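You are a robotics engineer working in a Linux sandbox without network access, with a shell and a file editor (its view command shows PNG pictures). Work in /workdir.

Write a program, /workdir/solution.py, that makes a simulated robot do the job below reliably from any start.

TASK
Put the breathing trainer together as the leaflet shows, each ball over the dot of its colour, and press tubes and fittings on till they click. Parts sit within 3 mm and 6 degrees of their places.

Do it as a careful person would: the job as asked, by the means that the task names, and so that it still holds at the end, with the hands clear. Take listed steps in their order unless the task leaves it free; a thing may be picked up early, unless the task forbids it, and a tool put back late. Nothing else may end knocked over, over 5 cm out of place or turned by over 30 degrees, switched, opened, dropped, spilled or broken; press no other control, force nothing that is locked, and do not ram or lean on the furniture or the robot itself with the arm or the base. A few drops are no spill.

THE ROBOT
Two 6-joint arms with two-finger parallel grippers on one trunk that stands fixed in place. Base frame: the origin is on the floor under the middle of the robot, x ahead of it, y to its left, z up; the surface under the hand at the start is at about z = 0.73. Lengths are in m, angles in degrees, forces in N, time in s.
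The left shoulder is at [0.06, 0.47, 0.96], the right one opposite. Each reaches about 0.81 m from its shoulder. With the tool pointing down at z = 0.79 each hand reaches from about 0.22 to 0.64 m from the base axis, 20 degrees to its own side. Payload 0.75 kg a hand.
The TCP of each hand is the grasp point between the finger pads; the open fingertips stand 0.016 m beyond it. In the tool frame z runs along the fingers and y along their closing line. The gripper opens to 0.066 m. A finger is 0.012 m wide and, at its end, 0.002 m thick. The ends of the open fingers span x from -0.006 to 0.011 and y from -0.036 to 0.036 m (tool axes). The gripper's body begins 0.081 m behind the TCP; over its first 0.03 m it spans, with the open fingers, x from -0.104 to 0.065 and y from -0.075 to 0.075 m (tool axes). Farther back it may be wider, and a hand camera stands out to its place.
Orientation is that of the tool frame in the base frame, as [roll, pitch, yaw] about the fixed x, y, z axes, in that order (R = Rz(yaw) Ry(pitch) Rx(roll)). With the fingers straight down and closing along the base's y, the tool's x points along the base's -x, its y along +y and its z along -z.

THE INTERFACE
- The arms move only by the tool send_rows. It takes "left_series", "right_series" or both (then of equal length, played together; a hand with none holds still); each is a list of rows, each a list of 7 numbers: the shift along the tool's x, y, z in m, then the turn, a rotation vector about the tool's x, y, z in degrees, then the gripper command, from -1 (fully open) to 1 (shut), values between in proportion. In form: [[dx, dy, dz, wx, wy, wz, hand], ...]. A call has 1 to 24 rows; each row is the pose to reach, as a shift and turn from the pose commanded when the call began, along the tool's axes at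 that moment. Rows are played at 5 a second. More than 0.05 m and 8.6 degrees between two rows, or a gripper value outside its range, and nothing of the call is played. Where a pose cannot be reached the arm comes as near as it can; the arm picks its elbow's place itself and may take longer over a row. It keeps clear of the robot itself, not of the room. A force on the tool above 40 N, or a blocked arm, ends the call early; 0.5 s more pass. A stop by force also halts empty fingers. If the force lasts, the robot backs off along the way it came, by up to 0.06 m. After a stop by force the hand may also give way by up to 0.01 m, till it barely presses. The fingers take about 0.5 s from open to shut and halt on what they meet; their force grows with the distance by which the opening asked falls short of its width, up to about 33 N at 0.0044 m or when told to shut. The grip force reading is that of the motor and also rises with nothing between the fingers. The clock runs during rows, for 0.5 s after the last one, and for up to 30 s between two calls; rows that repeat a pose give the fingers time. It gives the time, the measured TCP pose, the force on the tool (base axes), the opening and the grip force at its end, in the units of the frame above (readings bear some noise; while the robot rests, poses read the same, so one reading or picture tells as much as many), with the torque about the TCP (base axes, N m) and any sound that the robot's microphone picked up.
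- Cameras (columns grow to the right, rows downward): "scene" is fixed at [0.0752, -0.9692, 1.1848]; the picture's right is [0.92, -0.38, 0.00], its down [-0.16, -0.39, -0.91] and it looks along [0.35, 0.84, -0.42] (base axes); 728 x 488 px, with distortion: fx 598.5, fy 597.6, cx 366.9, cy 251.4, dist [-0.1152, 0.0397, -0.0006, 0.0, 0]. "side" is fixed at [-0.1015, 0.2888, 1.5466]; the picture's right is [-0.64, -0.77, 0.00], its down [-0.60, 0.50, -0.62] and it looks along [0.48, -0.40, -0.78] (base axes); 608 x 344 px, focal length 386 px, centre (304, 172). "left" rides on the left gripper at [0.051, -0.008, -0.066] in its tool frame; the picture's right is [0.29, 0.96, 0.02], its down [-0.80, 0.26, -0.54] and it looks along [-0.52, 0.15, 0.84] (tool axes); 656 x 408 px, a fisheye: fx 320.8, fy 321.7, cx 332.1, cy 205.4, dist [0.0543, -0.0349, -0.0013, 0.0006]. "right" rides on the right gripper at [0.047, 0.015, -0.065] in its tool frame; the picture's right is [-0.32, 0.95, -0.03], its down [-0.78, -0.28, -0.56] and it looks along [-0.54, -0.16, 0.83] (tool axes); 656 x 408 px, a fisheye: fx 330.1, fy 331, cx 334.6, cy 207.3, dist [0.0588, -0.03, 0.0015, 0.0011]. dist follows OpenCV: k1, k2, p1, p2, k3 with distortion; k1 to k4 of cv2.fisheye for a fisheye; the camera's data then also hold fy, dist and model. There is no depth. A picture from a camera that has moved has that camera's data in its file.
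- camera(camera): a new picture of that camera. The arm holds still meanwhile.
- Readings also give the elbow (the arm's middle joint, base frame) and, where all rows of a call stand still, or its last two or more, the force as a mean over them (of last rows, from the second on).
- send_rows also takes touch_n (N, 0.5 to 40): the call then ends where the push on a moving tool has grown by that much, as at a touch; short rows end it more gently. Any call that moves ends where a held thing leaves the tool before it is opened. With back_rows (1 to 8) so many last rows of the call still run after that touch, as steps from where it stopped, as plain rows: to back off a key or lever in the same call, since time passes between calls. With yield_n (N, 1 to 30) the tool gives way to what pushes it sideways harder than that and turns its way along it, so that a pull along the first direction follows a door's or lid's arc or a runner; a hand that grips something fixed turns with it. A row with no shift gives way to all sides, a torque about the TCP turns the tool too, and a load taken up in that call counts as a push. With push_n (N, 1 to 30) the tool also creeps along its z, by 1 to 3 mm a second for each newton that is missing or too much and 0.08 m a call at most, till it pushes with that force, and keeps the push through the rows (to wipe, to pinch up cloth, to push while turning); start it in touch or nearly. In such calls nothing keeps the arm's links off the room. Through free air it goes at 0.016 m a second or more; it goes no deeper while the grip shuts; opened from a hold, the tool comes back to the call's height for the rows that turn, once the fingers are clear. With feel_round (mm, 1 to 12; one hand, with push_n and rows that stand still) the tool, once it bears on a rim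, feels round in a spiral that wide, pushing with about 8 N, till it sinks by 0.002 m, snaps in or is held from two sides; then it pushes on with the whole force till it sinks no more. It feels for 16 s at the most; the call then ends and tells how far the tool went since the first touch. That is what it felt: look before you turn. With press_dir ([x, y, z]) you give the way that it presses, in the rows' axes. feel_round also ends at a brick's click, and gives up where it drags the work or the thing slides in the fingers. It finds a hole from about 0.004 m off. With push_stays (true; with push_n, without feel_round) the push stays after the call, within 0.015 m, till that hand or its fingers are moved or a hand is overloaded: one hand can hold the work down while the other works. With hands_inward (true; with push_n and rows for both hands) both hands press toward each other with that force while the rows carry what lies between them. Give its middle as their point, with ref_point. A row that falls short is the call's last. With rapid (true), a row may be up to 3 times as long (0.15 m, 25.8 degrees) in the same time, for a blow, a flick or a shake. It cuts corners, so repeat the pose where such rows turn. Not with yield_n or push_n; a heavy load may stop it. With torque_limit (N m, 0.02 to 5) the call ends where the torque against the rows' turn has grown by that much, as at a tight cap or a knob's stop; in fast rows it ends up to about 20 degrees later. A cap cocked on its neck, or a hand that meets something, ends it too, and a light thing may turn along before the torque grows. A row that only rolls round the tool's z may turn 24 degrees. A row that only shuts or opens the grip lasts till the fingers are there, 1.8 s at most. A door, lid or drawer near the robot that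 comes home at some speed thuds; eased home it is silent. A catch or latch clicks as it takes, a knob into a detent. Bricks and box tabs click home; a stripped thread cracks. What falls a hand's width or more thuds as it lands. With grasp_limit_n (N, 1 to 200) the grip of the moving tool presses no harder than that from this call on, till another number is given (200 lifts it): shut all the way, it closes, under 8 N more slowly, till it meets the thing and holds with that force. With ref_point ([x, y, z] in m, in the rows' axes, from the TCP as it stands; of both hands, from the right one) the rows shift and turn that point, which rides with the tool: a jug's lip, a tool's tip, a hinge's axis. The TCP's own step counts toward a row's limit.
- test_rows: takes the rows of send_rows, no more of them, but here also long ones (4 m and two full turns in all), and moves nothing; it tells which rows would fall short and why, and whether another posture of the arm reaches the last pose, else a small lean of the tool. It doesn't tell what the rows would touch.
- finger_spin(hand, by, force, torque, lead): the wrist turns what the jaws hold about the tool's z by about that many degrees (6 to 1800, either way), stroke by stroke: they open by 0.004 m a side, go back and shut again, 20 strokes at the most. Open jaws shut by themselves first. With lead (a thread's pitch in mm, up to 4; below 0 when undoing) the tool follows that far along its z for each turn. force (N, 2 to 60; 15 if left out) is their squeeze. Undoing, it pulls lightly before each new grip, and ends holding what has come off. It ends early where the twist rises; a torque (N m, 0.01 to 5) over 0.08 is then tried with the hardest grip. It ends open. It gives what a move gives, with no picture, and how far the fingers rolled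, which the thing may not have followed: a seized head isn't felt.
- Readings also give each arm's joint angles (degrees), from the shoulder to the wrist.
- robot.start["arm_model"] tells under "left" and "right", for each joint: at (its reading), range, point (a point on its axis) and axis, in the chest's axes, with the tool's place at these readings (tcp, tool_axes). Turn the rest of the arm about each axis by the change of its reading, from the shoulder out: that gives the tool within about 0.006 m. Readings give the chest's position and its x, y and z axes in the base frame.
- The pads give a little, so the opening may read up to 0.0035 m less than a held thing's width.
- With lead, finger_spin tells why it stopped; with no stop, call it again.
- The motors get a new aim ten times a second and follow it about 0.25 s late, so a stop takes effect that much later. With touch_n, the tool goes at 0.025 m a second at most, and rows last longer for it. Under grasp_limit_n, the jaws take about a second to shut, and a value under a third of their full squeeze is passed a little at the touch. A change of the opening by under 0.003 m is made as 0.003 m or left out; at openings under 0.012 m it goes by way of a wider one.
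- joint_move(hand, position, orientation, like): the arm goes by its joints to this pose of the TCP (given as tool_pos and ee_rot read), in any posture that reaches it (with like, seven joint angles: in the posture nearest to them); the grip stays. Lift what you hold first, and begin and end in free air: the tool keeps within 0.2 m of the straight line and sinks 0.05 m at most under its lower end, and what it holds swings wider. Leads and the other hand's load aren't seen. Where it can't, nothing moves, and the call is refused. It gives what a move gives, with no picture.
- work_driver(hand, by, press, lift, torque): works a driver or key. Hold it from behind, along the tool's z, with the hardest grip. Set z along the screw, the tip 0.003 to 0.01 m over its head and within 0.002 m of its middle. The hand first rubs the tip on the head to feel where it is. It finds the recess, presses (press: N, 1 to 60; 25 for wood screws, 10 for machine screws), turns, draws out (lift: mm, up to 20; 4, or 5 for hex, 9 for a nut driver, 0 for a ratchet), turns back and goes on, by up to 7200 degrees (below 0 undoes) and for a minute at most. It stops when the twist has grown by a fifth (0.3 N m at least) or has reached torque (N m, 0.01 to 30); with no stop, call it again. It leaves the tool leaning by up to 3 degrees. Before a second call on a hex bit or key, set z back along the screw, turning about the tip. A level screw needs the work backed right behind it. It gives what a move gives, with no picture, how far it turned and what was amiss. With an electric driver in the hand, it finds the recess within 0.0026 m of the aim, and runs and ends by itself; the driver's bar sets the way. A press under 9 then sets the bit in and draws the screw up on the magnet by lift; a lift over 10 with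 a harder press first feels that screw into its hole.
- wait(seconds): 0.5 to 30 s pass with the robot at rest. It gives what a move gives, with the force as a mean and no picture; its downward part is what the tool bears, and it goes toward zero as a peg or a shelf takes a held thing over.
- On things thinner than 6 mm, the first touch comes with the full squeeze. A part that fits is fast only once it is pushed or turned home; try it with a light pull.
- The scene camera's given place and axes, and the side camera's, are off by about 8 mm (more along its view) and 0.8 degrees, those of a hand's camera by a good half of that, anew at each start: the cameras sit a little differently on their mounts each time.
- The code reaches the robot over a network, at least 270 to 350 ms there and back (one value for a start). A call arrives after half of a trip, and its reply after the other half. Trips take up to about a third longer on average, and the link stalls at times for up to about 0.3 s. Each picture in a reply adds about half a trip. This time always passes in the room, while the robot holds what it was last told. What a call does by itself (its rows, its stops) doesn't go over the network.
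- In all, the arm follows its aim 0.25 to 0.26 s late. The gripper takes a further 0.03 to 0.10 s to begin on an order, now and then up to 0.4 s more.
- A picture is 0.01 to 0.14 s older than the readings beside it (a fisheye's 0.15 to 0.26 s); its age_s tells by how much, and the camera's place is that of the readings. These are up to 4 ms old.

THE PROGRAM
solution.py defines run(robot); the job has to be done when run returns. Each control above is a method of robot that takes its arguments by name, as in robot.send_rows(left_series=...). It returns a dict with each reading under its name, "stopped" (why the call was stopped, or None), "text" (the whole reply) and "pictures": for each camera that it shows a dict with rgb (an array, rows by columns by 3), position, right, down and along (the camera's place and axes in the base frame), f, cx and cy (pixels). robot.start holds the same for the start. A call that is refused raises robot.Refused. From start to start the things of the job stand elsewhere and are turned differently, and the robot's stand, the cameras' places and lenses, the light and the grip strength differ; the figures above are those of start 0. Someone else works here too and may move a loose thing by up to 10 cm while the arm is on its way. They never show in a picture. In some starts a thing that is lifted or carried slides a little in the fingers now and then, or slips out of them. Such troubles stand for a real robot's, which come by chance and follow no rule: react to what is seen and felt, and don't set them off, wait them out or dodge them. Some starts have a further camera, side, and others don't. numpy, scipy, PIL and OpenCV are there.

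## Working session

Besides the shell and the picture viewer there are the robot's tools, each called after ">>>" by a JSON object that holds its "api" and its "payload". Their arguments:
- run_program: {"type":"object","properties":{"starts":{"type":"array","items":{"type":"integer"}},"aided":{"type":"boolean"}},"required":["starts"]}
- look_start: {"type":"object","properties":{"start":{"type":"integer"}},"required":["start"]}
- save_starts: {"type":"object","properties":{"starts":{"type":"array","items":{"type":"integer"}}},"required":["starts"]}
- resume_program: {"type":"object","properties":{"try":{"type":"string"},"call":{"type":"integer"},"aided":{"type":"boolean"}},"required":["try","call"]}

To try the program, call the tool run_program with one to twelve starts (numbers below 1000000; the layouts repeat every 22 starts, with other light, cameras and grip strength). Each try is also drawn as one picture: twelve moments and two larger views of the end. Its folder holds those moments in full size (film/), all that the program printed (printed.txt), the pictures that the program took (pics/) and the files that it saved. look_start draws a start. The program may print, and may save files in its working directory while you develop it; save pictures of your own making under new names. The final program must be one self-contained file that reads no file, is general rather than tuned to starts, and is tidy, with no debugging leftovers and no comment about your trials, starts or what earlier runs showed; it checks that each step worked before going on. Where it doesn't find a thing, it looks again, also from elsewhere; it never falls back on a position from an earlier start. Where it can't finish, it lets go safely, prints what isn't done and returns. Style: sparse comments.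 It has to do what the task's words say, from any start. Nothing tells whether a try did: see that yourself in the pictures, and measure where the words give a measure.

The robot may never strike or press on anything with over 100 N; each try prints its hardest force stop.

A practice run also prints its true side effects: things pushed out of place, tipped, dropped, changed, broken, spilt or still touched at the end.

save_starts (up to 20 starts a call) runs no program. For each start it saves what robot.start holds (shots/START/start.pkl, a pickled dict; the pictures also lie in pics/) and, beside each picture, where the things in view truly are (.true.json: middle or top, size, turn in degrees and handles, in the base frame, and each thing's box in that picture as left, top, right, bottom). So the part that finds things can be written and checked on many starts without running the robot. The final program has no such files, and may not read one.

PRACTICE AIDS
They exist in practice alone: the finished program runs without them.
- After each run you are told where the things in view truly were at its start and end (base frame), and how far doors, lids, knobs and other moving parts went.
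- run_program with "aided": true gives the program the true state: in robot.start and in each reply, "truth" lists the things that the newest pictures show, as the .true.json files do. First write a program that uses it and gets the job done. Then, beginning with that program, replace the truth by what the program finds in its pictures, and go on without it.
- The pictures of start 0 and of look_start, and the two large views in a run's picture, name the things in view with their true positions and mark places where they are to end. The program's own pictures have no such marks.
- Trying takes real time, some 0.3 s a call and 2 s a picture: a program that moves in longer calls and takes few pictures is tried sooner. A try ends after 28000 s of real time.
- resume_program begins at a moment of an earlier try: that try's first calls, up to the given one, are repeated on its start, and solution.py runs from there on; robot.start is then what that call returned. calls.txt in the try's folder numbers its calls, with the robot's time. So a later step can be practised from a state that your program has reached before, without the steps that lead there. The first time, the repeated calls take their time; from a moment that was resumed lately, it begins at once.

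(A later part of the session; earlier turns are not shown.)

```bash
cd /workdir && cat src/a_geom.py src/b_kin.py src/c_arm.py src/c_shape.py src/c_parts.py
```

```text
"""Assembles the three-ball breathing trainer with two arms and their hand cameras."""
import copy
import itertools

import cv2
import numpy as np
from numpy.linalg import inv, norm
from scipy.optimize import least_squares
from scipy.spatial.transform import Rotation

MM = 0.001
DEG = np.pi / 180
EX, EY, EZ = np.eye(3)


class Trouble(Exception):
    """A step failed in a way that a fresh attempt may cure."""


# ---------------------------------------------------------------- geometry

def unit(v):
    return v / (norm(v, axis=-1, keepdims=True) + 1e-12)


def wrap(a):
    return (a + np.pi) % (2 * np.pi) - np.pi


def frame(R, p=0.0):
    T = np.zeros(np.shape(R)[:-2] + (4, 4))
    T[..., :3, :3], T[..., :3, 3], T[..., 3, 3] = R, p, 1
    return T


def shift(*p):
    p = np.array(p[0] if len(p) == 1 else p, float)
    return frame(np.broadcast_to(np.eye(3), p.shape[:-1] + (3, 3)), p)


def turn(axis, angle):
    i, j = (axis + 1) % 3, (axis + 2) % 3
    T = shift(np.zeros(np.shape(angle) + (3,)))
    T[..., i, i] = T[..., j, j] = np.cos(angle)
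    T[..., j, i], T[..., i, j] = np.sin(angle), -np.sin(angle)
    return T


def from_twist(x):
    return frame(cv2.Rodrigues(np.array(x[3:6], float))[0], x[:3])


def to_twist(T):
    return np.concatenate([T[..., :3, 3], Rotation.from_matrix(T[..., :3, :3]).as_rotvec()], -1)


def apply(T, P):
    return P @ np.swapaxes(T[..., :3, :3], -1, -2) + (T[..., None, :3, 3] if T.ndim > 2 else T[:3, 3])


def along(p, z, x=None):
    """Frame at p whose z axis is z and whose x axis is as near to x as can be."""
    z = unit(np.array(z, float))
    x = np.eye(3)[np.abs(z).argmin()] if x is None else x
    y = unit(np.cross(z, x))
    return frame(np.stack([np.cross(y, z), y, z], -1), p)


def blend(A, B, u):
    d = to_twist(inv(A) @ B)
    return A @ from_twist(d * u)


def angle_between(a, b):
    return np.arccos(np.clip((unit(a) * unit(b)).sum(-1), -1, 1))


# ---------------------------------------------------------------- kinematics

UPPER, FORE, HAND = np.array([0.0596, 0, 0.30]), 0.30, 0.20
JOINT_LOW = np.array([-175, -104, 2, -175, -105, -175]) * DEG
JOINT_HIGH = np.array([175, 70, 178, 175, 126, 175]) * DEG


def chain(q):
    """Elbow, wrist and tool frames about the shoulder."""
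    q = np.moveaxis(q, -1, 0)
    elbow = turn(2, q[0]) @ turn(1, q[1]) @ shift(UPPER) @ turn(1, q[2])
    wrist = elbow @ shift(0, 0, FORE) @ turn(2, q[3])
    return elbow, wrist, wrist @ turn(1, q[4]) @ turn(2, q[5]) @ shift(0, 0, HAND)


def postures(T):
    """Both wrist postures for tool frames about the shoulder; NaN where out of reach."""
    w = T[..., :3, 3] - HAND * T[..., :3, 2]
    r, a, lean = np.hypot(w[..., 0], w[..., 1]), norm(UPPER), np.arctan2(UPPER[0], UPPER[2])
    c = (r ** 2 + w[..., 2] ** 2 - a * a - FORE ** 2) / (2 * a * FORE)
    bend = np.arccos(np.where(np.abs(c) < 1, c, np.nan))
    q0 = np.arctan2(w[..., 1], w[..., 0])
    q1 = np.arctan2(r, w[..., 2]) - np.arctan2(FORE * np.sin(bend), a + FORE * np.cos(bend)) - lean
    q2 = bend + lean
    R = turn(1, -q1 - q2) @ turn(2, -q0) @ T
    q3, q5 = np.arctan2(R[..., 1, 2], R[..., 0, 2]), np.arctan2(R[..., 2, 1], -R[..., 2, 0])
    q4 = np.arccos(np.clip(R[..., 2, 2], -1, 1))
    return np.stack([np.stack([q0, q1, q2, q3, q4, q5], -1),
                     np.stack([q0, q1, q2, wrap(q3 + np.pi), -q4, wrap(q5 + np.pi)], -1)], -2)


def nearest_posture(T, like):
    Q = postures(T)
    Q = like + wrap(Q - like)
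    return Q[np.argmin(np.abs(Q - like).sum(-1))]


def gravity_load(q):
    """Rough gravity torque on each joint, N m."""
    elbow, wrist, tool = chain(q)
    e, w, side = elbow[..., :3, 3], wrist[..., :3, 3], elbow[..., :3, 1]
    hand = 8.8 * 0.08 * tool[..., :3, 2]
    fore = hand + (8.8 + 7.4 * 0.6) * (w - e)
    upper = fore + (8.8 + 7.4 + 7.8 * 0.7) * e
    pairs = (upper, side), (fore, side), (hand, wrist[..., :3, 2]), (hand, wrist[..., :3, 1])
    torques = [(np.cross(m, -EZ) * axis).sum(-1) for m, axis in pairs]
    return np.stack([0 * torques[0], *torques, 0 * torques[0]], -1)


# ---------------------------------------------------------------- one arm

SAG = np.array([0, 0.14, 0.122, 0.7, 0.7, 0]) * DEG
PLAY = np.array([0.1, 0.24, 0.1, 0.2, 0.22, 0.24]) * DEG
DRAG = np.array([0, 0.075, 0.08, 0.3, 0.5, 0]) * DEG
FINGERTIP = np.array([3.7, 0, 17.3]) * MM
WIDEST = 0.066


class Arm:
    """Poses are those of the point between the fingertips, corrected by the calibration."""

    def __init__(self, robot, side):
        self.robot, self.side = robot, side
        start, model = robot.start, robot.start["arm_model"][side]
        up = np.sign(model["axis"][0][2])
        self.mirror = np.array([up, 1, 1, up, 1, up])
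        self.shoulder = shift(np.add(model["point"][1], start["chest position"]))
        self.calibrate(np.zeros(24))
        self.heading, self.learned = np.ones(6), np.zeros((2, 6))
        self.jaw, self.held, self.sounds, self.stopped = -1.0, None, [], None
        self.note(start)
        self.command = self.q.copy()
        self.eye = inv(self.shoulder @ chain(self.q)[2] @ shift(FINGERTIP)) @ camera_frame(start["pictures"][side])

    def calibrate(self, x):
        self.offset, self.flex = x[:6], x[6:12]
        self.root, self.tip = self.shoulder @ from_twist(x[12:18]), shift(FINGERTIP) @ from_twist(x[18:24])

    def pose(self, q=None):
        q = self.q if q is None else q
        return self.root @ chain(q + self.offset + self.flex * gravity_load(q))[2] @ self.tip

    def postures(self, T):
        q = postures(inv(self.root) @ T @ inv(self.tip)) - self.offset
        return q - self.flex * gravity_load(q)

    def solve(self, T, like=None):
        like = self.q if like is None else like
        Q = like + wrap(self.postures(T) - like)
        return Q[np.argmin(np.abs(Q - like).sum(-1))]

    def note(self, reply):
        get = lambda key: np.array(reply[self.side + "_" + key], float)
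        read = frame(Rotation.from_euler("xyz", get("ee_rot"), degrees=True).as_matrix(), get("tool_pos"))
        joints = np.delete(get("joint angles"), 2) * DEG * self.mirror
        q = nearest_posture(inv(self.shoulder) @ read, joints)
        self.q = q if np.abs(q - joints).max() < 2 * DEG else joints
        self.gap, self.force = float(get("finger_gap")), get("ft_force")
        self.stopped, self.text = reply["stopped"], reply["text"]

    def lag(self, q, heading):
        """How far the joints come to rest from their command."""
        load = gravity_load(q)
        return SAG * load - heading * (PLAY + DRAG * np.abs(load)) + np.where(heading > 0, *self.learned)

    def learn(self, moved):
        miss = np.clip(self.q - self.command - self.lag(self.q, self.heading), -0.3 * DEG, 0.3 * DEG)
        self.learned[(self.heading < 0).astype(int), np.arange(6)] += 0.6 * miss * moved

    def swing(self, q):
        moved = np.abs(q - self.q) > 0.3 * DEG
        heading = np.where(moved, np.sign(q - self.q), self.heading)
        command = q - self.lag(q, heading)
        T = self.shoulder @ chain(command)[2]
        self.note(self.robot.joint_move(
            hand=self.side, position=T[:3, 3].tolist(), like=np.insert(command * self.mirror / DEG, 2, 0).tolist(),
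            orientation=Rotation.from_matrix(T[:3, :3]).as_euler("xyz", degrees=True).tolist()))
        self.command, self.heading = command, heading
        if not self.stopped:
            self.learn(moved)

    def play(self, commands, **options):
        """Sends joint commands as rows; true if they all ran."""
        for first in range(0, len(commands), 24):
            part = np.array(commands[first:first + 24])
            rows = to_twist(inv(chain(self.command)[2]) @ chain(part)[2])
            rows = np.column_stack([rows[:, :3], rows[:, 3:] / DEG, np.full(len(rows), self.jaw)])
            self.note(self.robot.send_rows(**{self.side + "_series": rows.tolist()}, **options))
            self.command = part[-1]
            if self.stopped:
                self.command = self.q - self.lag(self.q, self.heading)
                return False
        return True

    def glide(self, T, speed=0.08, **options):
        """Straight move with the joints' play taken up beforehand; true unless it was stopped."""
        A = self.pose()
        d = to_twist(inv(A) @ T)
        n = int(np.ceil(max(norm(d[:3]) / (0.2 * speed), norm(d[3:]) / (5 * DEG), 1)))
        u = np.arange(1, n + 1) / n
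        path = [self.q]
        for k in u + 0.7 * u * (1 - u):
            path.append(self.solve(A @ from_twist(d * k), path[-1]))
        path = np.array(path)
        if not np.isfinite(path).all():
            raise Trouble("out of reach")
        moved = np.abs(path - self.q).max(0) > 0.03 * DEG
        commands = []
        for a, b in zip(path, path[1:]):
            heading = np.where(moved & (np.abs(b - a) > 0.02 * DEG / n), np.sign(b - a), self.heading)
            if not commands and (heading != self.heading).any():
                commands.append(np.where(heading != self.heading, a - self.lag(a, 0.7 * heading), self.command))
            commands.append(np.where(moved, b - self.lag(b, heading), self.command))
            self.heading = heading
        done = self.play(commands + commands[-1:], **options)
        if done:
            self.learn(moved)
        return done

    def open(self, gap, **options):
        self.jaw = float(np.clip(1 - 2 * gap / WIDEST, -1, 1))
        self.play([self.command] * 3, **options)


# ---------------------------------------------------------------- shapes

# Weights on log RGB that grow from outside an edge to inside it; zero stands for any contrast.
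ANY = np.zeros(3)
BRIGHT = np.array([1, 1, 1]) / 0.45
BLUE = np.array([-0.7, -0.3, 1]) / 0.25
LABEL = np.array([1, 0, 0]) / 0.4
DOT = np.array([0, 0, -1]) / 0.4
TEAL = np.array([-1, 0.4, 0.6]) / 0.35
TINT = np.array([-0.3, -0.7, 1]) / 0.06
COLOURS = {"red": np.array([1, -0.7, -0.3]) / 0.6, "yellow": np.array([0.4, 0.6, -1]) / 0.5,
           "green": np.array([-0.3, 1, -0.7]) / 0.25}


def ring(hx, hy, corner):
    """Points round an ellipse (no corner given) or a rounded rectangle, and their tangents."""
    if corner is None:
        t = np.linspace(0, 2 * np.pi, int(np.clip(2 * max(hx, hy), 12, 32)), endpoint=False)
        P, D = np.c_[hx * np.cos(t), hy * np.sin(t)], np.c_[-hx * np.sin(t), hy * np.cos(t)]
    else:
        P, D = [], []
        for k, (a, b) in enumerate([(hx, hy), (hy, hx)] * 2):
            y = np.linspace(corner - b, b - corner, int((b - corner) / 2.5) + 3)[1:-1]
            t = np.linspace(0, np.pi / 2, 6)[1:-1] if corner else np.zeros(0)
            R = turn(2, k * np.pi / 2)[:2, :2].T
            P.append(np.r_[np.c_[a + 0 * y, y], np.c_[np.cos(t), np.sin(t)] * corner + [a - corner, b - corner]] @ R)
            D.append(np.r_[np.c_[0 * y, 1 + 0 * y], np.c_[-np.sin(t), np.cos(t)]] @ R)
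        P, D = np.concatenate(P), np.concatenate(D)
    return np.c_[P, 0 * P[:, 0]], unit(np.c_[D, 0 * D[:, 0]])


class Piece:
    """An upright prism or frustum, in mm. `rims` says whether its lower and upper rims show."""

    def __init__(self, z0, z1, hx, hy=None, corner=None, at=(0, 0), top=None, rims=(True, True)):
        hy = hx if hy is None else hy
        self.z, self.at, self.rims, self.corner = (z0, z1), np.array(at, float), rims, corner
        self.half = np.array([(hx, hy), top or (hx, hy)], float)
        rim, self.tangent = ring(hx, hy, corner)
        self.low = rim + [*at, z0]
        self.high = rim * [*(self.half[1] / self.half[0]), 0] + [*at, z1]
        self.normal = unit(np.cross(self.tangent, self.high - self.low))

    def distance(self, P):
        z0, z1 = self.z
        half = self.half[0]
        if (half != self.half[1]).any():
            half = half + np.clip((P[..., 2:] - z0) / (z1 - z0), 0, 1) * (self.half[1] - half)
        r = half.min(-1) if self.corner is None else self.corner
        dx, dy = np.abs(P[..., 0] - self.at[0]) - half[..., 0] + r, np.abs(P[..., 1] - self.at[1]) - half[..., 1] + r
        side = np.hypot(np.maximum(dx, 0), np.maximum(dy, 0)) + np.minimum(np.maximum(dx, dy), 0) - r
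        end = np.maximum(z0 - P[..., 2], P[..., 2] - z1)
        return np.hypot(np.maximum(side, 0), np.maximum(end, 0)) + np.minimum(np.maximum(side, end), 0)

    def flanks(self, eye):
        """The lines along which the side turns away from the eye."""
        f = (self.normal * (eye - self.low)).sum(1)
        n = int((self.z[1] - self.z[0]) / 3)
        for i in np.nonzero((f * np.roll(f, -1) < 0) & (n > 1))[0]:
            j = (i + 1) % len(f)
            a, b, out = [V[i] + (V[j] - V[i]) * f[i] / (f[i] - f[j]) for V in (self.low, self.high, self.normal)]
            yield a + (b - a) * (np.arange(n)[:, None] + 0.5) / n, unit(b - a), out


class Shape:
    """Pieces and flat marks. `edges` gives what a camera sees: points, outward normals and contrasts."""
    STEPS = np.r_[1.5, 3.5, np.arange(6, 125, 6)]
    scale = 1.0

    def __init__(self, pieces, contrast, marks=(), inner=ANY):
        self.pieces, self.contrast, self.marks, self.inner = pieces, contrast, marks, inner
        self.corners = np.concatenate([V for p in pieces for V in (p.low, p.high)])
        self.height = self.corners[:, 2].max()

    def size(self, mm):
        return np.asarray(mm) * self.scale * MM

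    def middle(self, T):
        return apply(T, self.size(EZ * self.height / 2))

    def distance(self, P):
        return self.size(np.min([p.distance(P / self.size(1)) for p in self.pieces], 0))

    def blocked(self, P, way):
        steps = self.STEPS[self.STEPS < np.ptp(self.corners, axis=0).max()]
        return (self.distance(self.size(P[:, None] + way[:, None] * steps[:, None])) < -0.1 * MM).any(1)

    def lines(self, eye):
        for p in self.pieces:
            front = (p.normal * (eye - p.low)).sum(1) > 0
            for shown, rim, sign, z in zip(p.rims, (p.low, p.high), (-1, 1), p.z):
                cap = sign * (eye[2] - z) > 0
                if shown and cap:
                    yield rim[~front], p.tangent[~front], p.normal[~front] * [1, 1, 0], self.contrast
                    if self.inner is not None:
                        yield rim[front], p.tangent[front], p.normal[front] * [1, 1, 0], self.inner
                elif shown:
                    yield rim[front], p.tangent[front], sign * EZ, self.contrast
            for line in p.flanks(eye):
                yield *line, self.contrast
        for mark, contrast in self.marks:
            if (eye[2] - mark.z[0]) * (mark.z[1] - mark.z[0]) > 0:
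                yield mark.low, mark.tangent, mark.normal, contrast

    def raw_edges(self, eye):
        lines = [np.broadcast_arrays(*line) for line in self.lines(eye)]
        P, tangent, out, contrast = (np.concatenate(part) for part in zip(*lines))
        back = unit(eye - P)
        m = unit(np.cross(tangent, back))
        return P, m * np.sign((m * out).sum(1, keepdims=True)), contrast, back

    def edges(self, eye):
        P, m, contrast, back = self.raw_edges(eye / self.size(1))
        seen = ~self.blocked(P + 0.3 * m, back)
        inner = self.blocked(P + m, -back) & (contrast == self.contrast).all(1)
        if self.inner is None:
            seen &= ~inner
        else:
            contrast[inner] = self.inner
        return self.size(P[seen]), m[seen], contrast[seen]


class Ball(Shape):
    def edges(self, eye):
        r = self.size(self.height / 2)
        d = norm(eye - r * EZ)
        t = np.linspace(0, 2 * np.pi, 32, endpoint=False)
        m = np.c_[np.cos(t), np.sin(t), 0 * t] * np.sqrt(1 - (r / d) ** 2) + EZ * r / d
        m = m @ along(0, eye - r * EZ)[:3, :3].T
        return r * (EZ + m), m, np.tile(self.contrast, (len(m), 1))


class Tube(Shape):
    """Clear, with a denser band round each end."""
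    WALL, BAND = 1.4, 3.5

    def lines(self, eye):
        p = self.pieces[0]
        for line in p.flanks(eye):
            yield *line, self.contrast
        for rim, sign in ((p.low, 1), (p.high, -1)):
            centre = rim + sign * EZ * self.BAND / 2 - p.normal * self.WALL / 2
            m = unit(np.cross(p.tangent, eye - centre))
            reach = np.sign(m[:, 2:]) * EZ * self.BAND + np.sign((m * p.normal).sum(1))[:, None] * p.normal * self.WALL
            for side in (1, -1):
                yield centre + side * reach / 2, p.tangent, side * m, self.contrast

    def edges(self, eye):
        P, m, contrast, _ = self.raw_edges(eye / self.size(1))
        return self.size(P), m, contrast


PLATE, POST_AT, SPIGOT_AT = 15.3, (-64.3, 18.7), (-56.6, -26.7)
COLLARS = [(18.7 + 43.34 * k, 18.7) for k in (-1, 0, 1)]
DOTS = [(x, -16.2) for x, _ in COLLARS]


def mark(z, hx, contrast, facing=1, **shape):
    return Piece(z, z + facing * 0.1, hx, **shape), contrast * facing


BASE = Shape([Piece(0, PLATE, 84, 45.45, corner=13), Piece(PLATE, 109.4, 10, at=POST_AT, rims=(False, True)),
              Piece(PLATE, 21.3, 11.2, at=SPIGOT_AT, rims=(False, True)),
              Piece(21.3, 30.2, 6.8, at=SPIGOT_AT, rims=(False, True)),
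              *[Piece(PLATE, 25.5, 19.3, at=at, rims=(False, True)) for at in COLLARS]], BLUE,
             [*[mark(PLATE, 7.3, DOT, at=at) for at in DOTS],
              *[mark(PLATE, 19, LABEL, hy=17.2, corner=0, at=(x, -23.66)) for x, _ in DOTS],
              mark(109.4, 6.1, -BRIGHT, at=POST_AT)], inner=None)
SEAT = Shape([Piece(0, 20.5, 12.6)], ANY, [mark(20.5, 5, -BRIGHT)], inner=BRIGHT)
TUBE = Tube([Piece(0, 93, 15.8)], TINT)
BALLS = {name: Ball([Piece(0, 22.4, 11.2)], contrast) for name, contrast in COLOURS.items()}
HEAD = Shape([Piece(7, 22, 81, 19.5, corner=14)], BLUE)
FILTER = Shape([Piece(0, 13, 11.5, rims=(True, False)), Piece(13, 24, 20.5), Piece(24, 35, 6, rims=(False, True))], BRIGHT)
NECK = Shape([Piece(0, 55, 10.3), Piece(55, 64, 5.6, rims=(False, True))], TEAL, inner=None)
MOUTHPIECE = Shape([Piece(0, 11, 10, rims=(True, False)), Piece(11, 43, 10, top=(13.5, 5), rims=(False, True))], BRIGHT)
```

```bash
cd /workdir && cat src/d_view.py src/e_fit.py src/f_calib.py src/g_find.py
```

```text
# ---------------------------------------------------------------- pictures

def camera_frame(picture):
    axes = np.array([picture["right"], picture["down"], picture["along"]]).T
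    return frame(Rotation.from_matrix(axes).as_matrix(), picture["position"])


def sample(image, uv, how=cv2.INTER_LINEAR):
    """Image values at any array of pixel positions; zero outside."""
    flat = uv.reshape(-1, 2).astype(np.float32)
    padded = np.concatenate([flat, np.zeros((-len(flat) % 1024 + 1024, 2), np.float32)]).reshape(-1, 1024, 2)
    out = cv2.remap(image, padded, None, how)
    return out.reshape(-1, *image.shape[2:])[:len(flat)].reshape(*uv.shape[:-1], *image.shape[2:])


def finger_hulls(gap):
    """Point clouds round the tapering end and round the root of each finger."""
    sections = {0: (-5, 5.2, -0.2, 1.5), 52: (-23.5, 15.5, 4.5, 24), 50: (-23, 21, 4, 24), 56: (-26, 30, 4, 28),
                72: (-29, 31, 4, 32), 95: (-22, 22, 4, 32)}
    for side, depths in itertools.product((1, -1), ((0, 52), (50, 56, 72, 95))):
        P = np.array([(x * MM, side * (gap / 2 + y * MM), -d * MM)
                      for d in depths for x in sections[d][:2] for y in sections[d][2:]])
        yield np.concatenate([(P[:, None] * u + P * (1 - u)).reshape(-1, 3) for u in (0, 0.25, 0.5)])


class View:
    """A hand camera's picture with the arm's state at the time."""

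    def __init__(self, picture, arm):
        self.rgb, self.arm, self.q, self.gap = picture["rgb"], arm, arm.q.copy(), arm.gap
        self.f, self.c = np.array([picture["f"], picture["fy"]]), np.array([picture["cx"], picture["cy"]])
        self.k = picture["dist"]
        self.maps = {}
        v, u = np.indices(self.rgb.shape[:2])
        self.lit = (np.hypot(u - self.c[0], v - self.c[1]) < 320).astype(np.uint8)
        self.lit[[0, -1]] = 0
        self.place()

    def place(self):
        self.T, self.clear = self.arm.eye, self.lit
        self.clear = self.cover(*finger_hulls(self.gap)).clear
        self.T = self.arm.pose(self.q) @ self.arm.eye

    def bend(self, t2):
        k = self.k
        return 1 + t2 * (k[0] + t2 * (k[1] + t2 * (k[2] + t2 * k[3])))

    def project(self, P):
        r = np.hypot(P[..., 0], P[..., 1]) + 1e-9
        t = np.minimum(np.arctan2(r, P[..., 2]), 1.5)
        return P[..., :2] * (t * self.bend(t * t) / r)[..., None] * self.f + self.c

    def pixels(self, P):
        return self.project(apply(inv(self.T), P))

    def rays(self, uv):
        m = (np.asarray(uv, float) - self.c) / self.f
        t = r = norm(m, axis=-1, keepdims=True) + 1e-9
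        for _ in range(8):
            t = r / self.bend(t * t)
        return np.concatenate([m * np.sin(t) / r, np.cos(t)], -1) @ self.T[:3, :3].T

    def at_height(self, uv, z):
        d = self.rays(uv)
        return self.T[:3, 3] + d * (z - self.T[2, 3]) / np.minimum(d[..., 2:], -0.05)

    def blurred(self, sigma):
        if sigma not in self.maps:
            self.maps[sigma] = cv2.GaussianBlur(self.rgb.astype(np.float32), (0, 0), sigma)
        return self.maps[sigma]

    def cover(self, *clouds, grow=3):
        """A copy of this view in which the hulls of these point clouds count as hidden."""
        other = copy.copy(self)
        mask = np.zeros_like(self.clear)
        for P in clouds:
            P = apply(inv(self.T), P)
            if (P[:, 2] > 0).sum() > 2:
                cv2.fillConvexPoly(mask, cv2.convexHull(self.project(P[P[:, 2] > 0]).round().astype(np.int32)), 1)
        other.clear = self.clear * (1 - cv2.dilate(mask, np.ones((2 * grow + 1,) * 2)))
        return other

    def without(self, things):
        return self.cover(*[apply(T, shape.size(np.r_[p.low, p.high])) for shape, T in things for p in shape.pieces])

    def riding(self):
        """This view in the frame of its hand."""
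        other = copy.copy(self)
        other.T = self.arm.eye
        return other


# ---------------------------------------------------------------- fitting shapes to edges

OPPONENTS = np.array([[1.7, 1.7, 1.7], [4.7, -4.7, 0], [2.7, 2.7, -5.4]], np.float32).T


def response(d, contrast):
    """How well a step in log colour suits an edge's contrast, from -1 to 1."""
    if contrast.ndim == 1 and contrast.any():
        return np.tanh(d @ contrast.astype(d.dtype))
    plain = np.sqrt(np.square(d @ OPPONENTS) @ np.ones(3, d.dtype)) - 0.15
    return np.tanh(plain if contrast.ndim == 1 else np.where(contrast.any(-1), (d * contrast).sum(-1), plain))


def outline(view, shape, T):
    """The shape's edges in the camera's frame, with the step that moves each by one pixel."""
    A = inv(view.T) @ T
    P, m, contrast = shape.edges(inv(A)[:3, 3])
    X = apply(A, P)
    return P, X, m @ A[:3, :3].T * norm(X, axis=1, keepdims=True) / view.f[0], contrast


def measure(view, X, step, contrast, reach):
    """Offset in pixels and strength of the best edge near each point, and which points are in sight."""
    s = np.arange(-reach - 2, reach + 2.01, 0.5)
    uv = view.project(X[:, None] + s[:, None] * step[:, None])
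    colour, clear = sample(view.blurred(0.8), uv), sample(view.clear, uv, cv2.INTER_NEAREST)
    slope = norm(colour[:, 2:] - colour[:, :-2], axis=2)[:, 2:-2]
    a, b, c = slope[:, :-2], slope[:, 1:-1], slope[:, 2:]
    s, clear = s[4:-4], clear[:, 4:-4]
    strength = response(np.log((colour[:, :-8] + 8) / (colour[:, 8:] + 8)), contrast[:, None]) * (b >= c) * (b > a) * clear
    i = np.arange(len(X)), (strength * np.exp(-0.5 * (s / reach) ** 2)).argmax(1)
    offset = s[i[1]] + 0.25 * (a - c)[i] / np.minimum((a - 2 * b + c)[i], -1e-6)
    return offset, np.where(strength[i] > 0.2, strength[i], 0), clear[:, len(s) // 2] > 0


class Fit:
    """A pose refined against edges; `spread` is the prior on shifts and turns along the working frame's axes."""

    def __init__(self, views, shape, T, spread, reaches=(6, 4, 3, 2, 2), prior=None):
        prior = T if prior is None else prior
        stiffness = np.diag(1 / np.square(spread))
        for reach in reaches:
            pivot = shape.middle(T)
            J, r, w, seen = map(np.concatenate, zip(*[self.rows(v, shape, T, pivot, reach) for v in views]))
            off = np.r_[pivot - shape.middle(prior), to_twist(T @ inv(prior))[3:]]
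            x = np.zeros(6)
            for width in (reach / 2, reach / 3, reach / 4):
                weight = 0.5 * w / (1 + ((r - J @ x) / width) ** 2)
                self.information = J.T @ (weight[:, None] * J)
                x = np.linalg.solve(self.information + stiffness, J.T @ (weight * r) - stiffness @ off)
            T = shift(pivot) @ from_twist(x) @ shift(-pivot) @ T
        self.T, self.seen = T, seen.sum()
        self.support = (w * seen * np.exp(-0.5 * ((r - J @ x) / 0.8) ** 2)).sum()
        self.score = self.support / (self.seen + 10)

    @staticmethod
    def rows(view, shape, T, pivot, reach):
        P, X, step, contrast = outline(view, shape, T)
        offset, strength, seen = measure(view, X, step, contrast, reach)
        n = step @ view.T[:3, :3].T / ((step ** 2).sum(1, keepdims=True) + 1e-18)
        return np.c_[n, np.cross(apply(T, P) - pivot, n)], offset, strength, seen


def rate(views, shape, T, moves, blur=2.0):
    """Edge response of the shape at each of the poses moves @ T."""
    total, count = 0, 10
    for view in views:
        _, X, step, contrast = outline(view, shape, T)
        keep = slice(None, None, len(X) // 150 + 1)
        A = inv(view.T) @ moves @ view.T
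        inside, outside = (view.project(apply(A, X[keep] + k * blur * step[keep])) for k in (-1, 1))
        clear = sample(view.clear, inside, cv2.INTER_NEAREST) * sample(view.clear, outside, cv2.INTER_NEAREST)
        image = np.log(view.blurred(0.6 * blur) + 8)
        total = total + (response(sample(image, inside) - sample(image, outside), contrast[keep]) * clear).sum(1)
        count = count + clear.sum(1)
    return total / (0.5 * count + 0.5 * np.max(count))


def nudges(pivot, *ranges):
    """All combinations of shifts and turns about a pivot; each range is (limit, step), or None."""
    grids = [np.arange(-r[0], r[0] * 1.001, r[1]) if r else [0.0] for r in ranges]
    x = np.stack(np.meshgrid(*grids), -1).reshape(-1, 6)
    return shift(pivot) @ frame(Rotation.from_rotvec(x[:, 3:]).as_matrix(), x[:, :3]) @ shift(-pivot)


def scan(views, shape, rest, area, yaws, count, level=None, cell=2 * MM):
    """Best places for a shape that lies as `rest` does, from the views laid flat at the height of its edges."""
    P, m, contrast = shape.edges(apply(inv(rest), shape.middle(rest) + [1e-3, 2e-3, 0.4]))
    P, m = apply(rest, P), m @ rest[:3, :3].T
    level = np.median(P[:, 2]) if level is None else level
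    keep = np.nonzero(np.abs(P[:, 2] - level) < 14 * MM)[0]
    keep = keep[::len(keep) // 120 + 1]
    P, angle, (kinds, kind) = P[keep], np.arctan2(m[keep, 1], m[keep, 0]), np.unique(contrast[keep], axis=0, return_inverse=True)
    pad = int(norm(P[:, :2], axis=1).max() / cell) + 2
    xs, ys = (np.arange(low - pad * cell, high + pad * cell, cell) for low, high in area)
    grid = np.stack(np.broadcast_arrays(xs[:, None], ys, level), -1)
    total, weight = np.zeros((len(kinds), 16, len(xs), len(ys)), np.float32), 0
    for view in views:
        uv = view.pixels(grid)
        down = unit(view.T[:3, 3] - grid)[..., 2]
        clear = cv2.erode(sample(view.clear, uv, cv2.INTER_NEAREST), np.ones((3, 3))) * np.clip(3 * down - 1.6, 0, 1)
        if not clear.any():
            continue
        flat = cv2.GaussianBlur(np.log(sample(view.blurred(0.8), uv) + 8), (0, 0), 0.6)
        dx, dy = np.gradient(-2.4 * flat, axis=(0, 1))
        for k in range(8):
            d = dx * float(np.cos(k * np.pi / 8)) + dy * float(np.sin(k * np.pi / 8))
            for i, contrast in enumerate(kinds):
                r = response(d, contrast) * clear.astype(np.float32)
                total[i, k] += r
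                total[i, k + 8] += -r if contrast.any() else r
        weight = weight + clear
    total /= weight + 0.3
    best = np.full((len(xs) - 2 * pad, len(ys) - 2 * pad), -1, np.float32)
    best_yaw = np.zeros_like(best)
    for yaw in yaws:
        at = np.round(apply(turn(2, yaw), P)[:, :2] / cell).astype(int) + pad
        bins = np.round((angle + yaw) / (np.pi / 8)).astype(int) % 16
        score = sum(total[i, k, x:x + best.shape[0], y:y + best.shape[1]] for i, k, (x, y) in zip(kind, bins, at)) / len(P)
        best_yaw[score > best], best = yaw, np.maximum(best, score)
    i, j = np.nonzero((best == cv2.dilate(best, np.ones((9, 9)))) & (best > 0.05))
    order = np.argsort(-best[i, j])[:count]
    return [shift(xs[a + pad], ys[b + pad], 0) @ turn(2, float(best_yaw[a, b])) @ rest for a, b in zip(i[order], j[order])]


# ---------------------------------------------------------------- calibration

class Fingers(Shape):
    """The three straight edges of each fingertip's silhouette, with the fingers open."""
    CORNERS = np.array([[11.4, 15.5, -32.3], [5, 0.55, 0.8], [-4.8, 0, -0.7], [-21.5, 4.6, -47.3]])

    def __init__(self, gap):
        self.gap, self.height = gap, 0

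    def lines(self, eye):
        for side in (1, -1):
            Q = (self.CORNERS + [0, self.gap / 2 / MM, 0]) * [1, side, 1]
            for a, b, n, margin in zip(Q, Q[1:], (14, 6, 16), (0.07, 0.25, 0.07)):
                P = a + (b - a) * np.linspace(margin, 1 - margin, n)[:, None]
                yield P, unit(b - a), P - Q.mean(0), -BRIGHT / 4

    def edges(self, eye):
        P, m, contrast, _ = self.raw_edges(eye / MM)
        return P * MM, m, contrast


def find_eye(arm, views):
    """Places the camera against the fingertips, from the brightest of several pictures at each pixel."""
    view = views[0].riding()
    view.rgb, view.maps, view.clear = np.max([v.rgb for v in views], 0), {}, view.lit
    shape = Fingers(view.gap)
    moves = nudges(np.zeros(3), *[(12 * MM, 2 * MM)] * 3, None, None, None)
    T = moves[rate([view], shape, np.eye(4), moves, blur=5.0).argmax()]
    fit = Fit([view], shape, T, [6 * MM] * 3 + [0.4 * DEG] * 3, (8, 6, 4, 3, 2, 2), prior=np.eye(4))
    if fit.score > 0.3:
        arm.eye = inv(fit.T) @ arm.eye
    return fit


ARM_SPREAD = np.r_[np.array([0.5, 0.7, 0.7, 1.5, 1.5, 1.5]) * DEG, np.array([1e-3, 0.04, 0.1, 0.3, 0.3, 1e-3]) * DEG,
                   [2 * MM] * 3, [0.2 * DEG] * 3, [2 * MM] * 3, [0.3 * DEG] * 3]


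def adjust(arms, sightings, epochs):
    """Joint errors, table height and size that make the base stand still within each epoch."""
    _, first, epochs = np.unique(epochs, return_index=True, return_inverse=True)
    seen = np.array([s.seen for s in sightings])
    places = [s.view.T @ s.seen for s in sightings]
    x0 = np.r_[np.zeros(24 * len(arms)), 0.73, 1.03,
               np.ravel([(*places[i][:2, 3], np.arctan2(places[i][1, 0], places[i][0, 0])) for i in first])]
    q = np.array([s.view.q for s in sightings])
    owner = np.array([arms.index(s.view.arm) for s in sightings])
    weights = np.array([s.weights for s in sightings])
    n = 24 * len(arms)

    def errors(x):
        cameras = np.zeros_like(seen)
        for k, arm in enumerate(arms):
            arm.calibrate(x[24 * k:24 * k + 24] * ARM_SPREAD)
            cameras[owner == k] = arm.pose(q[owner == k]) @ arm.eye
        spots = x[n + 2:].reshape(-1, 3)[epochs]
        expected = inv(cameras) @ shift(np.c_[spots[:, :2], np.full(len(spots), x[n])]) @ turn(2, spots[:, 2])
        miss = np.c_[expected[:, :3, 3] / x[n + 1] - seen[:, :3, 3], to_twist(expected @ inv(seen))[:, 3:]]
        return np.einsum("nij,nj->ni", weights, miss)

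    def residuals(x):
        e = errors(x)
        size = (e ** 2).sum(1, keepdims=True) + 1e-9
        return np.r_[(e * np.sqrt(25 * np.log1p(size / 25) / size)).ravel(), x[:n], (x[n] - 0.73) / 0.01, (x[n + 1] - 1.03) / 0.04]

    solution = least_squares(residuals, x0, x_scale="jac", max_nfev=25)
    return 2 * solution.cost, solution.x, norm(errors(solution.x), axis=1)


def calibrate(arms, sightings):
    """Calibrates the arms, allowing for the base having been pushed between two pictures; gives the table's height."""
    epochs = np.array([s.epoch for s in sightings])
    best = adjust(arms, sightings, epochs)
    if (best[2] > 6).sum() > 1 or best[2][-1] > 6:
        jumps = norm(np.diff([(s.view.T @ s.seen)[:2, 3] for s in sightings], axis=0), axis=1) * (np.diff(epochs) == 0)
        for k in np.argsort(-jumps)[:4]:
            split = epochs + (np.arange(len(epochs)) > k)
            trial = adjust(arms, sightings, split)
            if trial[0] + 30 < best[0]:
                best = (trial[0] + 30, *trial[1:])
                for s, epoch in zip(sightings, split):
                    s.epoch = epoch
    x = best[1]
    for k, arm in enumerate(arms):
        arm.calibrate(x[24 * k:24 * k + 24] * ARM_SPREAD)
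    table, Shape.scale = x[24 * len(arms):][:2]
    return table, shift(*x[-3:-1], table) @ turn(2, x[-1])


class Sighting:
    """The base at unit size in one camera's frame, and how far to trust that."""

    def __init__(self, view, fit):
        self.view, self.epoch = view, 0
        self.seen = inv(view.T) @ fit.T
        self.seen[:3, 3] /= Shape.scale
        lever = np.eye(6)
        lever[:3, 3:] = np.cross(np.eye(3), fit.T[:3, 3] - BASE.middle(fit.T)).T
        A = np.kron(np.eye(2), view.T[:3, :3].T) @ lever
        spread = A @ inv(fit.information + np.eye(6)) @ A.T + np.diag(np.square([0.5 * MM] * 3 + [0.12 * DEG] * 3))
        self.weights = np.linalg.cholesky(inv(spread)).T


def sight_base(view, table, guess=None):
    """The base's pose in one view, or None."""
    free = [20 * MM] * 3 + [5 * DEG] * 3
    if guess is None:
        guesses = scan([view], BASE, shift(0, 0, table), ((0.22, 0.66), (-0.34, 0.16)), np.arange(0, 360, 5) * DEG, 2,
                       level=table + BASE.size(PLATE), cell=3 * MM)
    else:
        moves = nudges(BASE.middle(guess), (9 * MM, 3 * MM), (9 * MM, 3 * MM), None, None, None, (3 * DEG, 3 * DEG))
        guesses = [moves[rate([view], BASE, guess, moves, blur=4.0).argmax()] @ guess]
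    fits = [Fit([view], BASE, T, free, (9, 6, 4, 3, 2, 2)) for T in guesses]
    return max((f for f in fits if f.score > 0.5 and f.support > 70), key=lambda f: f.support, default=None)


# ---------------------------------------------------------------- finding the loose parts

BOARD = 5.5 * MM
LEFT_AREA, RIGHT_AREA = ((0.19, 0.72), (-0.22, 0.46)), ((0.19, 0.66), (-0.6, 0.0))
RESTING = [15 * MM, 15 * MM, 2.5 * MM, 6 * DEG, 6 * DEG, 15 * DEG]


def standing(shape, z):
    return shift(0, 0, z - shape.size(shape.corners[:, 2].min() if shape is not HEAD else 0))


def lying(shape, z):
    """On its side along x, with its own y axis upright."""
    T = turn(1, (97 if shape is MOUTHPIECE else 90) * DEG) @ turn(2, np.pi / 2)
    return shift(0, 0, z - apply(T, shape.size(shape.corners))[:, 2].min()) @ shift(-shape.middle(T) * [1, 1, 0]) @ T


def rests(shape, z):
    """Ways in which the shape may rest: pose, yaws worth trying, and the height of its clearest edges."""
    one, half, full = [0.0], np.arange(0, 180, 7.5) * DEG, np.arange(0, 360, 10) * DEG
    up, top = standing(shape, z), z + shape.size(shape.height)
    if shape is TUBE:
        return [(lying(shape, z), half, None), (up, one, top), (up, one, z + 2 * MM)]
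    if shape in (NECK, MOUTHPIECE):
        return [(lying(shape, z), full, None)]
    return [(up, half if shape is HEAD else one, top if shape is SEAT else None)]


def best_views(views, shape, T, count=4):
    def merit(view):
        eye = view.T[:3, 3] - shape.middle(T)
        shown = sample(view.clear, view.pixels(apply(T, shape.size(shape.corners[::3]))), cv2.INTER_NEAREST).mean()
        return shown ** 2 * unit(eye)[2] / norm(eye)
    ranked = sorted(((merit(v), k) for k, v in enumerate(views)), reverse=True)
    return [views[k] for m, k in ranked[:count] if m > 0.25 * ranked[0][0]]


def candidates(views, shape, table, area, count):
    """Fits of the shape within the area, the best first."""
    fits = []
    for rest, yaws, level in rests(shape, table + BOARD / 2):
        for T in scan(views, shape, rest, area, yaws, count, level):
            near = best_views(views, shape, T)
            if near:
                fits.append(Fit(near, shape, T, RESTING, (5, 4, 3, 2, 2)))
    return sorted(fits, key=lambda f: -f.score)
```

```bash
cd /workdir && cat dev/core.py dev/t2.py dev/t3.py dev/log.py dev/xs.py dev/lay.py; cat tmp/m.py
```

```text
import pickle,glob,sys,time,os
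SRC='/workdir/src/'
for _f in open(SRC+'order.txt').read().split(): exec(compile(open(SRC+_f).read(),SRC+_f,'exec'))
np.set_printoptions(precision=2,suppress=True,linewidth=200)
class Stub:
    def __init__(s,start): s.start=start
def load(run):
    L=pickle.load(open('/workdir/runs/%s/log.pkl'%run,'rb')); rb=Stub(L[0]['r']); arms={s:Arm(rb,s) for s in('left','right')}; views=[]; tag=None
    for s,a in arms.items(): v=View(rb.start['pictures'][s],a); v.tag='start'; v.truth=rb.start.get('truth'); v.i=0; views.append(v)
    for i,e in enumerate(L[1:]):
        if e['n']=='mark': tag=e['what']
        elif 't' in e.get('r',{}):
            for a in arms.values(): a.note(e['r'])
        elif e['n']=='camera' and e['kw']['camera'] in arms:
            s=e['kw']['camera']; v=View(e['r']['pictures'][s],arms[s]); v.tag=tag; v.truth=e['r'].get('truth'); v.i=i+1; views.append(v)
    return arms,views,L
def draw(v,things,k=1,crop=None,gain=True,mask=False):
    im=v.rgb[...,::-1].astype('f'); im=np.clip(im*(230/np.percentile(im,98) if gain else 1),0,255).astype('u1')
    if mask: im[v.clear==0]=im[v.clear==0]//2+np.array([60,0,0],'u1')
    im=cv2.resize(im,None,fx=k,fy=k,interpolation=cv2.INTER_CUBIC); c=None
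    for shape,T in things:
        P,X,step,con=outline(v,shape,T); o,w,seen=measure(v,X,step,con,2); uv=(v.project(X)+.5)*k-.5; c=uv.mean(0) if c is None else c
        for u,o,w,s in zip(uv,o,w,seen):
            if s: cv2.circle(im,tuple(int(round(a)) for a in u),0 if k<2 else 1,(0,255,255) if w>0 and abs(o)<1 else (0,0,255),-1)
    if crop: im=cv2.getRectSubPix(im,(crop,crop) if np.isscalar(crop) else crop,tuple(float(round(a)) for a in c))
    return im
def sheet(ims,cols,out='/workdir/tmp/a.png'):
    ims=list(ims); ims+=[ims[0]*0]*(-len(ims)%cols); cv2.imwrite(out,np.vstack([np.hstack(ims[i:i+cols]) for i in range(0,len(ims),cols)]))
def prepared(run,n=99):
    arms,views,L=load(run); A=list(arms.values()); f='/workdir/runs/%s/cal.pkl'%run
    if os.path.exists(f):
        st,table,B,Shape.scale=pickle.load(open(f,'rb'))
        for a,d in zip(A,st): a.__dict__.update(d)
    else:
        Shape.scale=1.03
        for a in A: find_eye(a,[v for v in views if v.arm is a and v.gap>.064][:6])
        for v in views: v.place()
        S=[]
        for v in views[:n]:
            q=sight_base(v,.73)
            if q: S.append(Sighting(v,q))
        table,B=calibrate(A,S); print(run,[int(s.epoch) for s in S],B[:3,3],Shape.scale)
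        pickle.dump(([{k:a.__dict__[k] for k in('eye','offset','flex','root','tip')} for a in A],table,B,Shape.scale),open(f,'wb'))
    for v in views: v.place()
    return arms,views,L,table,B
KINDS={'ball seat':SEAT,'clear tube':TUBE,'red ball':BALLS['red'],'yellow ball':BALLS['yellow'],'green ball':BALLS['green'],'trainer head':HEAD,'round filter':FILTER,'ribbed neck':NECK,'flat mouthpiece':MOUTHPIECE}
def truths(L,name):
    out=[]
    for e in L:
        for t in e.get('r',{}).get('truth') or []:
            if t['name']==name and not any(norm(np.subtract(t['centre'],o['centre']))<.004 for o in out): out.append(t)
    return out
from core import *
from multiprocessing import Pool
cv2.setNumThreads(1)
names=sys.argv[1:] or list(KINDS)
def one(run):
    arms,views,L,table,B=prepared(run); out={}
    views=[v.without([(BASE,B)]) for v in views]
    for n in KINDS:
        if not any(k in n for k in names): continue
        sh=KINDS[n]; left=list(KINDS).index(n)<5; t0=time.time(); tr=truths(L,n)
        vs=[v for v in views if (v.arm.side=='left')==left]
        fits=candidates(vs,sh,table,LEFT_AREA if left else RIGHT_AREA,3*len(tr)+2); good=[];bad=[];ims=[]
        for t in tr:
            m=[f for f in fits if norm(sh.middle(f.T)-t['centre'])<.014]
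            good.append((m[0].score,(sh.middle(m[0].T)-t['centre'])*1000) if m else (0,np.zeros(3)))
            if m: ims.append(draw(best_views(vs,sh,m[0].T)[0],[(sh,m[0].T)],2,400 if sh is HEAD else 220))
        bad=[f for f in fits if all(norm(sh.middle(f.T)-t['centre'])>.03 for t in tr)]
        out[n]=(good,bad[0].score if bad else 0,time.time()-t0,ims,[draw(best_views(vs,sh,f.T)[0],[(sh,f.T)],2,400 if sh is HEAD else 220) for f in bad[:1]])
    return out
runs=[os.path.basename(os.path.dirname(p)) for p in sorted(glob.glob('../runs/009_*/log.pkl'))]
R=Pool(2).map(one,runs)
for n in R[0]:
    print(n,'t %.1f'%np.mean([r[n][2] for r in R]),'mean err',np.mean([e for r in R for s,e in r[n][0] if s],0),np.std([e for r in R for s,e in r[n][0] if s],0))
    print('   '+' | '.join(' '.join('%d'%(100*s) for s,e in r[n][0])+' >%d'%(100*r[n][1]) for r in R))
pickle.dump(R,open('../tmp/R.pkl','wb'))
from core import *
ims=[]
for run in('009_start112','009_start113','009_start114','009_start116','009_start119'):
    arms,views,L,table,B=prepared(run); vs=[v for v in views if v.arm.side=='left']
    for t in truths(L,'clear tube'):
        T=shift(np.array(t['centre'])-[0,0,.046]); v=best_views(vs,TUBE,T)[0]; c=v.pixels(np.array(t['centre']))
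        im=v.rgb[...,::-1].astype('f'); im=np.clip(im*230/np.percentile(im,98),0,255).astype('u1'); a=cv2.getRectSubPix(im,(160,160),tuple(map(float,c)))
        Lg=np.log(v.blurred(1.0)+8); f=(Lg@TINT*.06).astype('f'); b=cv2.getRectSubPix(f,(160,160),tuple(map(float,c))); b=np.clip(128+(b-np.median(b))*600,0,255).astype('u1')
        ims.append(cv2.resize(np.hstack([a,cv2.cvtColor(b,cv2.COLOR_GRAY2BGR)]),None,fx=2,fy=2,interpolation=cv2.INTER_CUBIC))
sheet(ims[:12],3)

import pickle as _pk, time as _time, traceback as _tb, zlib as _zl
np.set_printoptions(precision=2, suppress=True, linewidth=200)
LOG = []
class Logged:
    def __init__(s, r): s._r = r; s.start = r.start; s.Refused = r.Refused; LOG.append(dict(n='start', kw={}, r=dict(r.start))); s.truth = r.start.get('truth')
    def __getattr__(s, n):
        def call(**kw):
            try: r = getattr(s._r, n)(**kw)
            except s.Refused as e:
                LOG.append(dict(n=n, kw=kw, refused=str(e))); raise
            LOG.append(dict(n=n, kw=kw, r=dict(r)))
            if r.get('truth'): s.truth = r['truth']
            return r
        return call
def mark(n, **kw): LOG.append(dict(n='mark', what=n, **kw))
def dump(): _pk.dump(LOG, open('log.pkl', 'wb'))
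def run(robot):
    try: main(Logged(robot))
    except Exception: _tb.print_exc()
    dump()

def aim(arm, p, dist, dirs, xmax=0.58):
    """survey pose: p seen in the clear part of the picture"""
    ray = unit(arm.eye[:3, :3] @ np.array([0, -0.27, 1.0])); H = along(arm.eye[:3, 3], ray, EX); best = None
    for d in dirs:
        for roll in np.arange(0, 360, 15) * DEG:
            T = along(p - unit(np.array(d)) * dist, d, EX) @ turn(2, roll) @ inv(H)
            for q in arm.postures(T):
                if not np.isfinite(q).all() or (q < JOINT_LOW + .15).any() or (q > JOINT_HIGH - .15).any() or q[2] < .7 or abs(q[4]) < .3: continue
                pts = apply(T, np.array([[0, 0, 0], [-.11, 0, -.12], [.06, 0, -.08], [0, .08, -.1], [0, -.08, -.1], [0, 0, -.22]]))
                if (pts[:, 0] > xmax + .4 * (pts[:, 2] - .95)).any() or pts[:, 2].min() < .89 or np.hypot(*(pts[0, :2] - arm.shoulder[:2, 3])) < .17: continue
                c = np.abs(q - arm.q)[3:].sum() * .1 + angle_between(np.array(d, float), np.array(dirs[0], float)) * 3 + abs(q[3]) * .2 + abs(wrap(roll - np.pi)) * .15
                if best is None or c < best[0]: best = (c, q)
    return None if best is None else best[1]
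def cone(d0):
    F = along(np.zeros(3), d0)[:3, :3]
    return [F @ [np.sin(t * DEG) * np.cos(a * DEG), np.sin(t * DEG) * np.sin(a * DEG), np.cos(t * DEG)] for t in (0, 10, 20, 30, 40) for a in (range(0, 360, 45) if t else [0])]
def main(robot):
    arms = {s: Arm(robot, s) for s in ('left', 'right')}
    b = np.array([t for t in robot.start['truth'] if 'base' in t['name']][0]['centre']); b[2] = .76
    def shot(a, tag, p, dist, d0):
        q = aim(a, np.array(p), dist, cone(d0))
        if q is None: print('none', tag, p); return
        try: a.swing(q)
        except robot.Refused as e:
            print('refused', str(e)[:150]); a.swing((a.q + q) / 2); a.swing(q)
        a.note(robot.wait(seconds=.5)); mark(tag, side=a.side, q=a.q); robot.camera(camera=a.side)
    park = lambda a: a.swing(np.array([0.2 * np.sign(a.shoulder[1, 3]), -.2, 1.7, 0, 1.5, 0]))
    park(arms['right'])
    for s, pts in (('left', [(.33, .27), (.55, .30), (.46, .15), (.60, .08), (.33, .02)]), ('right', [(.32, -.44), (.50, -.42), (.50, -.17), (.33, -.17)])):
        a = arms[s]
        for p in pts: shot(a, 'survey', (*p, .74), .33, (0.1, 0, -1))
        r = unit((b - a.shoulder[:3, 3]) * [1, 1, 0]); t = np.cross(EZ, r)
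        for d, dist in ((-EZ, .26), (.7 * r - EZ, .24), (.4 * r + .6 * t - EZ, .25), (.4 * r - .6 * t - EZ, .25)): shot(a, 'base', b, dist, d)
        park(a)
from v0 import *
import glob
def truth(s):
    out=[]
    for f in glob.glob('../shots/%d/pics/*.true.json'%s):
        d=json.load(open(f)); d=d if isinstance(d,list) else [v for v in d.values() if isinstance(v,list)][0]
        for t in d:
            if not any(o['name']==t['name'] and o['centre']==t['centre'] for o in out): out.append(t)
    return out
if __name__=='__main__':
  ims=[]; K=330
  for s in range(22):
    im=np.full((int(.62*K),int(1.15*K),3),255,'u1'); px=lambda p:(int((.5-p[1])*K),int((.78-p[0])*K))
    for y in(.47,-.47): cv2.circle(im,px((.06,y)),int(.585*K),(200,200,200),1)
    for t in sorted([t for t in truth(s) if 'size' in t],key=lambda t:-t['size'][0]*t['size'][1]):
        n=t['name']; sz=np.array(t['size']); a=np.radians(t['yaw'])
        if t.get('tilt',0)>60: sz=sz[[2,1,0]]; a+=0
        col=(200,80,0) if 'base' in n else (255,160,60) if 'head' in n else (190,190,190) if 'board' in n else (0,0,255) if 'ball' in n and 'seat' not in n else (0,0,0) if 'seat' in n else (200,0,200) if 'clear tube' in n else (120,160,0) if any(k in n for k in('neck','mouth','filter')) else (0,180,220)
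        R=np.array([[np.cos(a),-np.sin(a)],[np.sin(a),np.cos(a)]]); P=np.array([[1,1],[1,-1],[-1,-1],[-1,1]])*sz[:2]/2@R.T+t['centre'][:2]
        cv2.polylines(im,[np.array([px(p) for p in P])],True,col,1+('base' in n))
    cv2.putText(im,str(s),(3,14),0,.5,(0,0,0)); cv2.rectangle(im,(0,0),im.shape[1::-1],(0,0,0)); ims.append(im)
  ims+=[ims[0]*0]*3
  cv2.imwrite('../tmp/a.png',np.vstack([np.hstack(ims[i*5:i*5+5]) for i in range(5)]))
import cv2, numpy as np, sys
def montage(files, cols, out, scale=1.0, crop=None):
    ims=[]
    for f in files:
        im=cv2.imread(f)
        if im is None: im=np.zeros((100,100,3),np.uint8)
        if crop: im=im[crop[1]:crop[3],crop[0]:crop[2]]
        im=cv2.resize(im,None,fx=scale,fy=scale,interpolation=cv2.INTER_CUBIC if scale>1 else cv2.INTER_AREA)
        cv2.putText(im,f[-32:],(3,12),0,0.4,(0,255,255),1)
        ims.append(im)
    h=max(i.shape[0] for i in ims); w=max(i.shape[1] for i in ims)
    rows=(len(ims)+cols-1)//cols
    M=np.zeros((h*rows,w*cols,3),np.uint8)
    for k,i in enumerate(ims):
        M[(k//cols)*h:(k//cols)*h+i.shape[0],(k%cols)*w:(k%cols)*w+i.shape[1]]=i
    cv2.imwrite(out,M)
```

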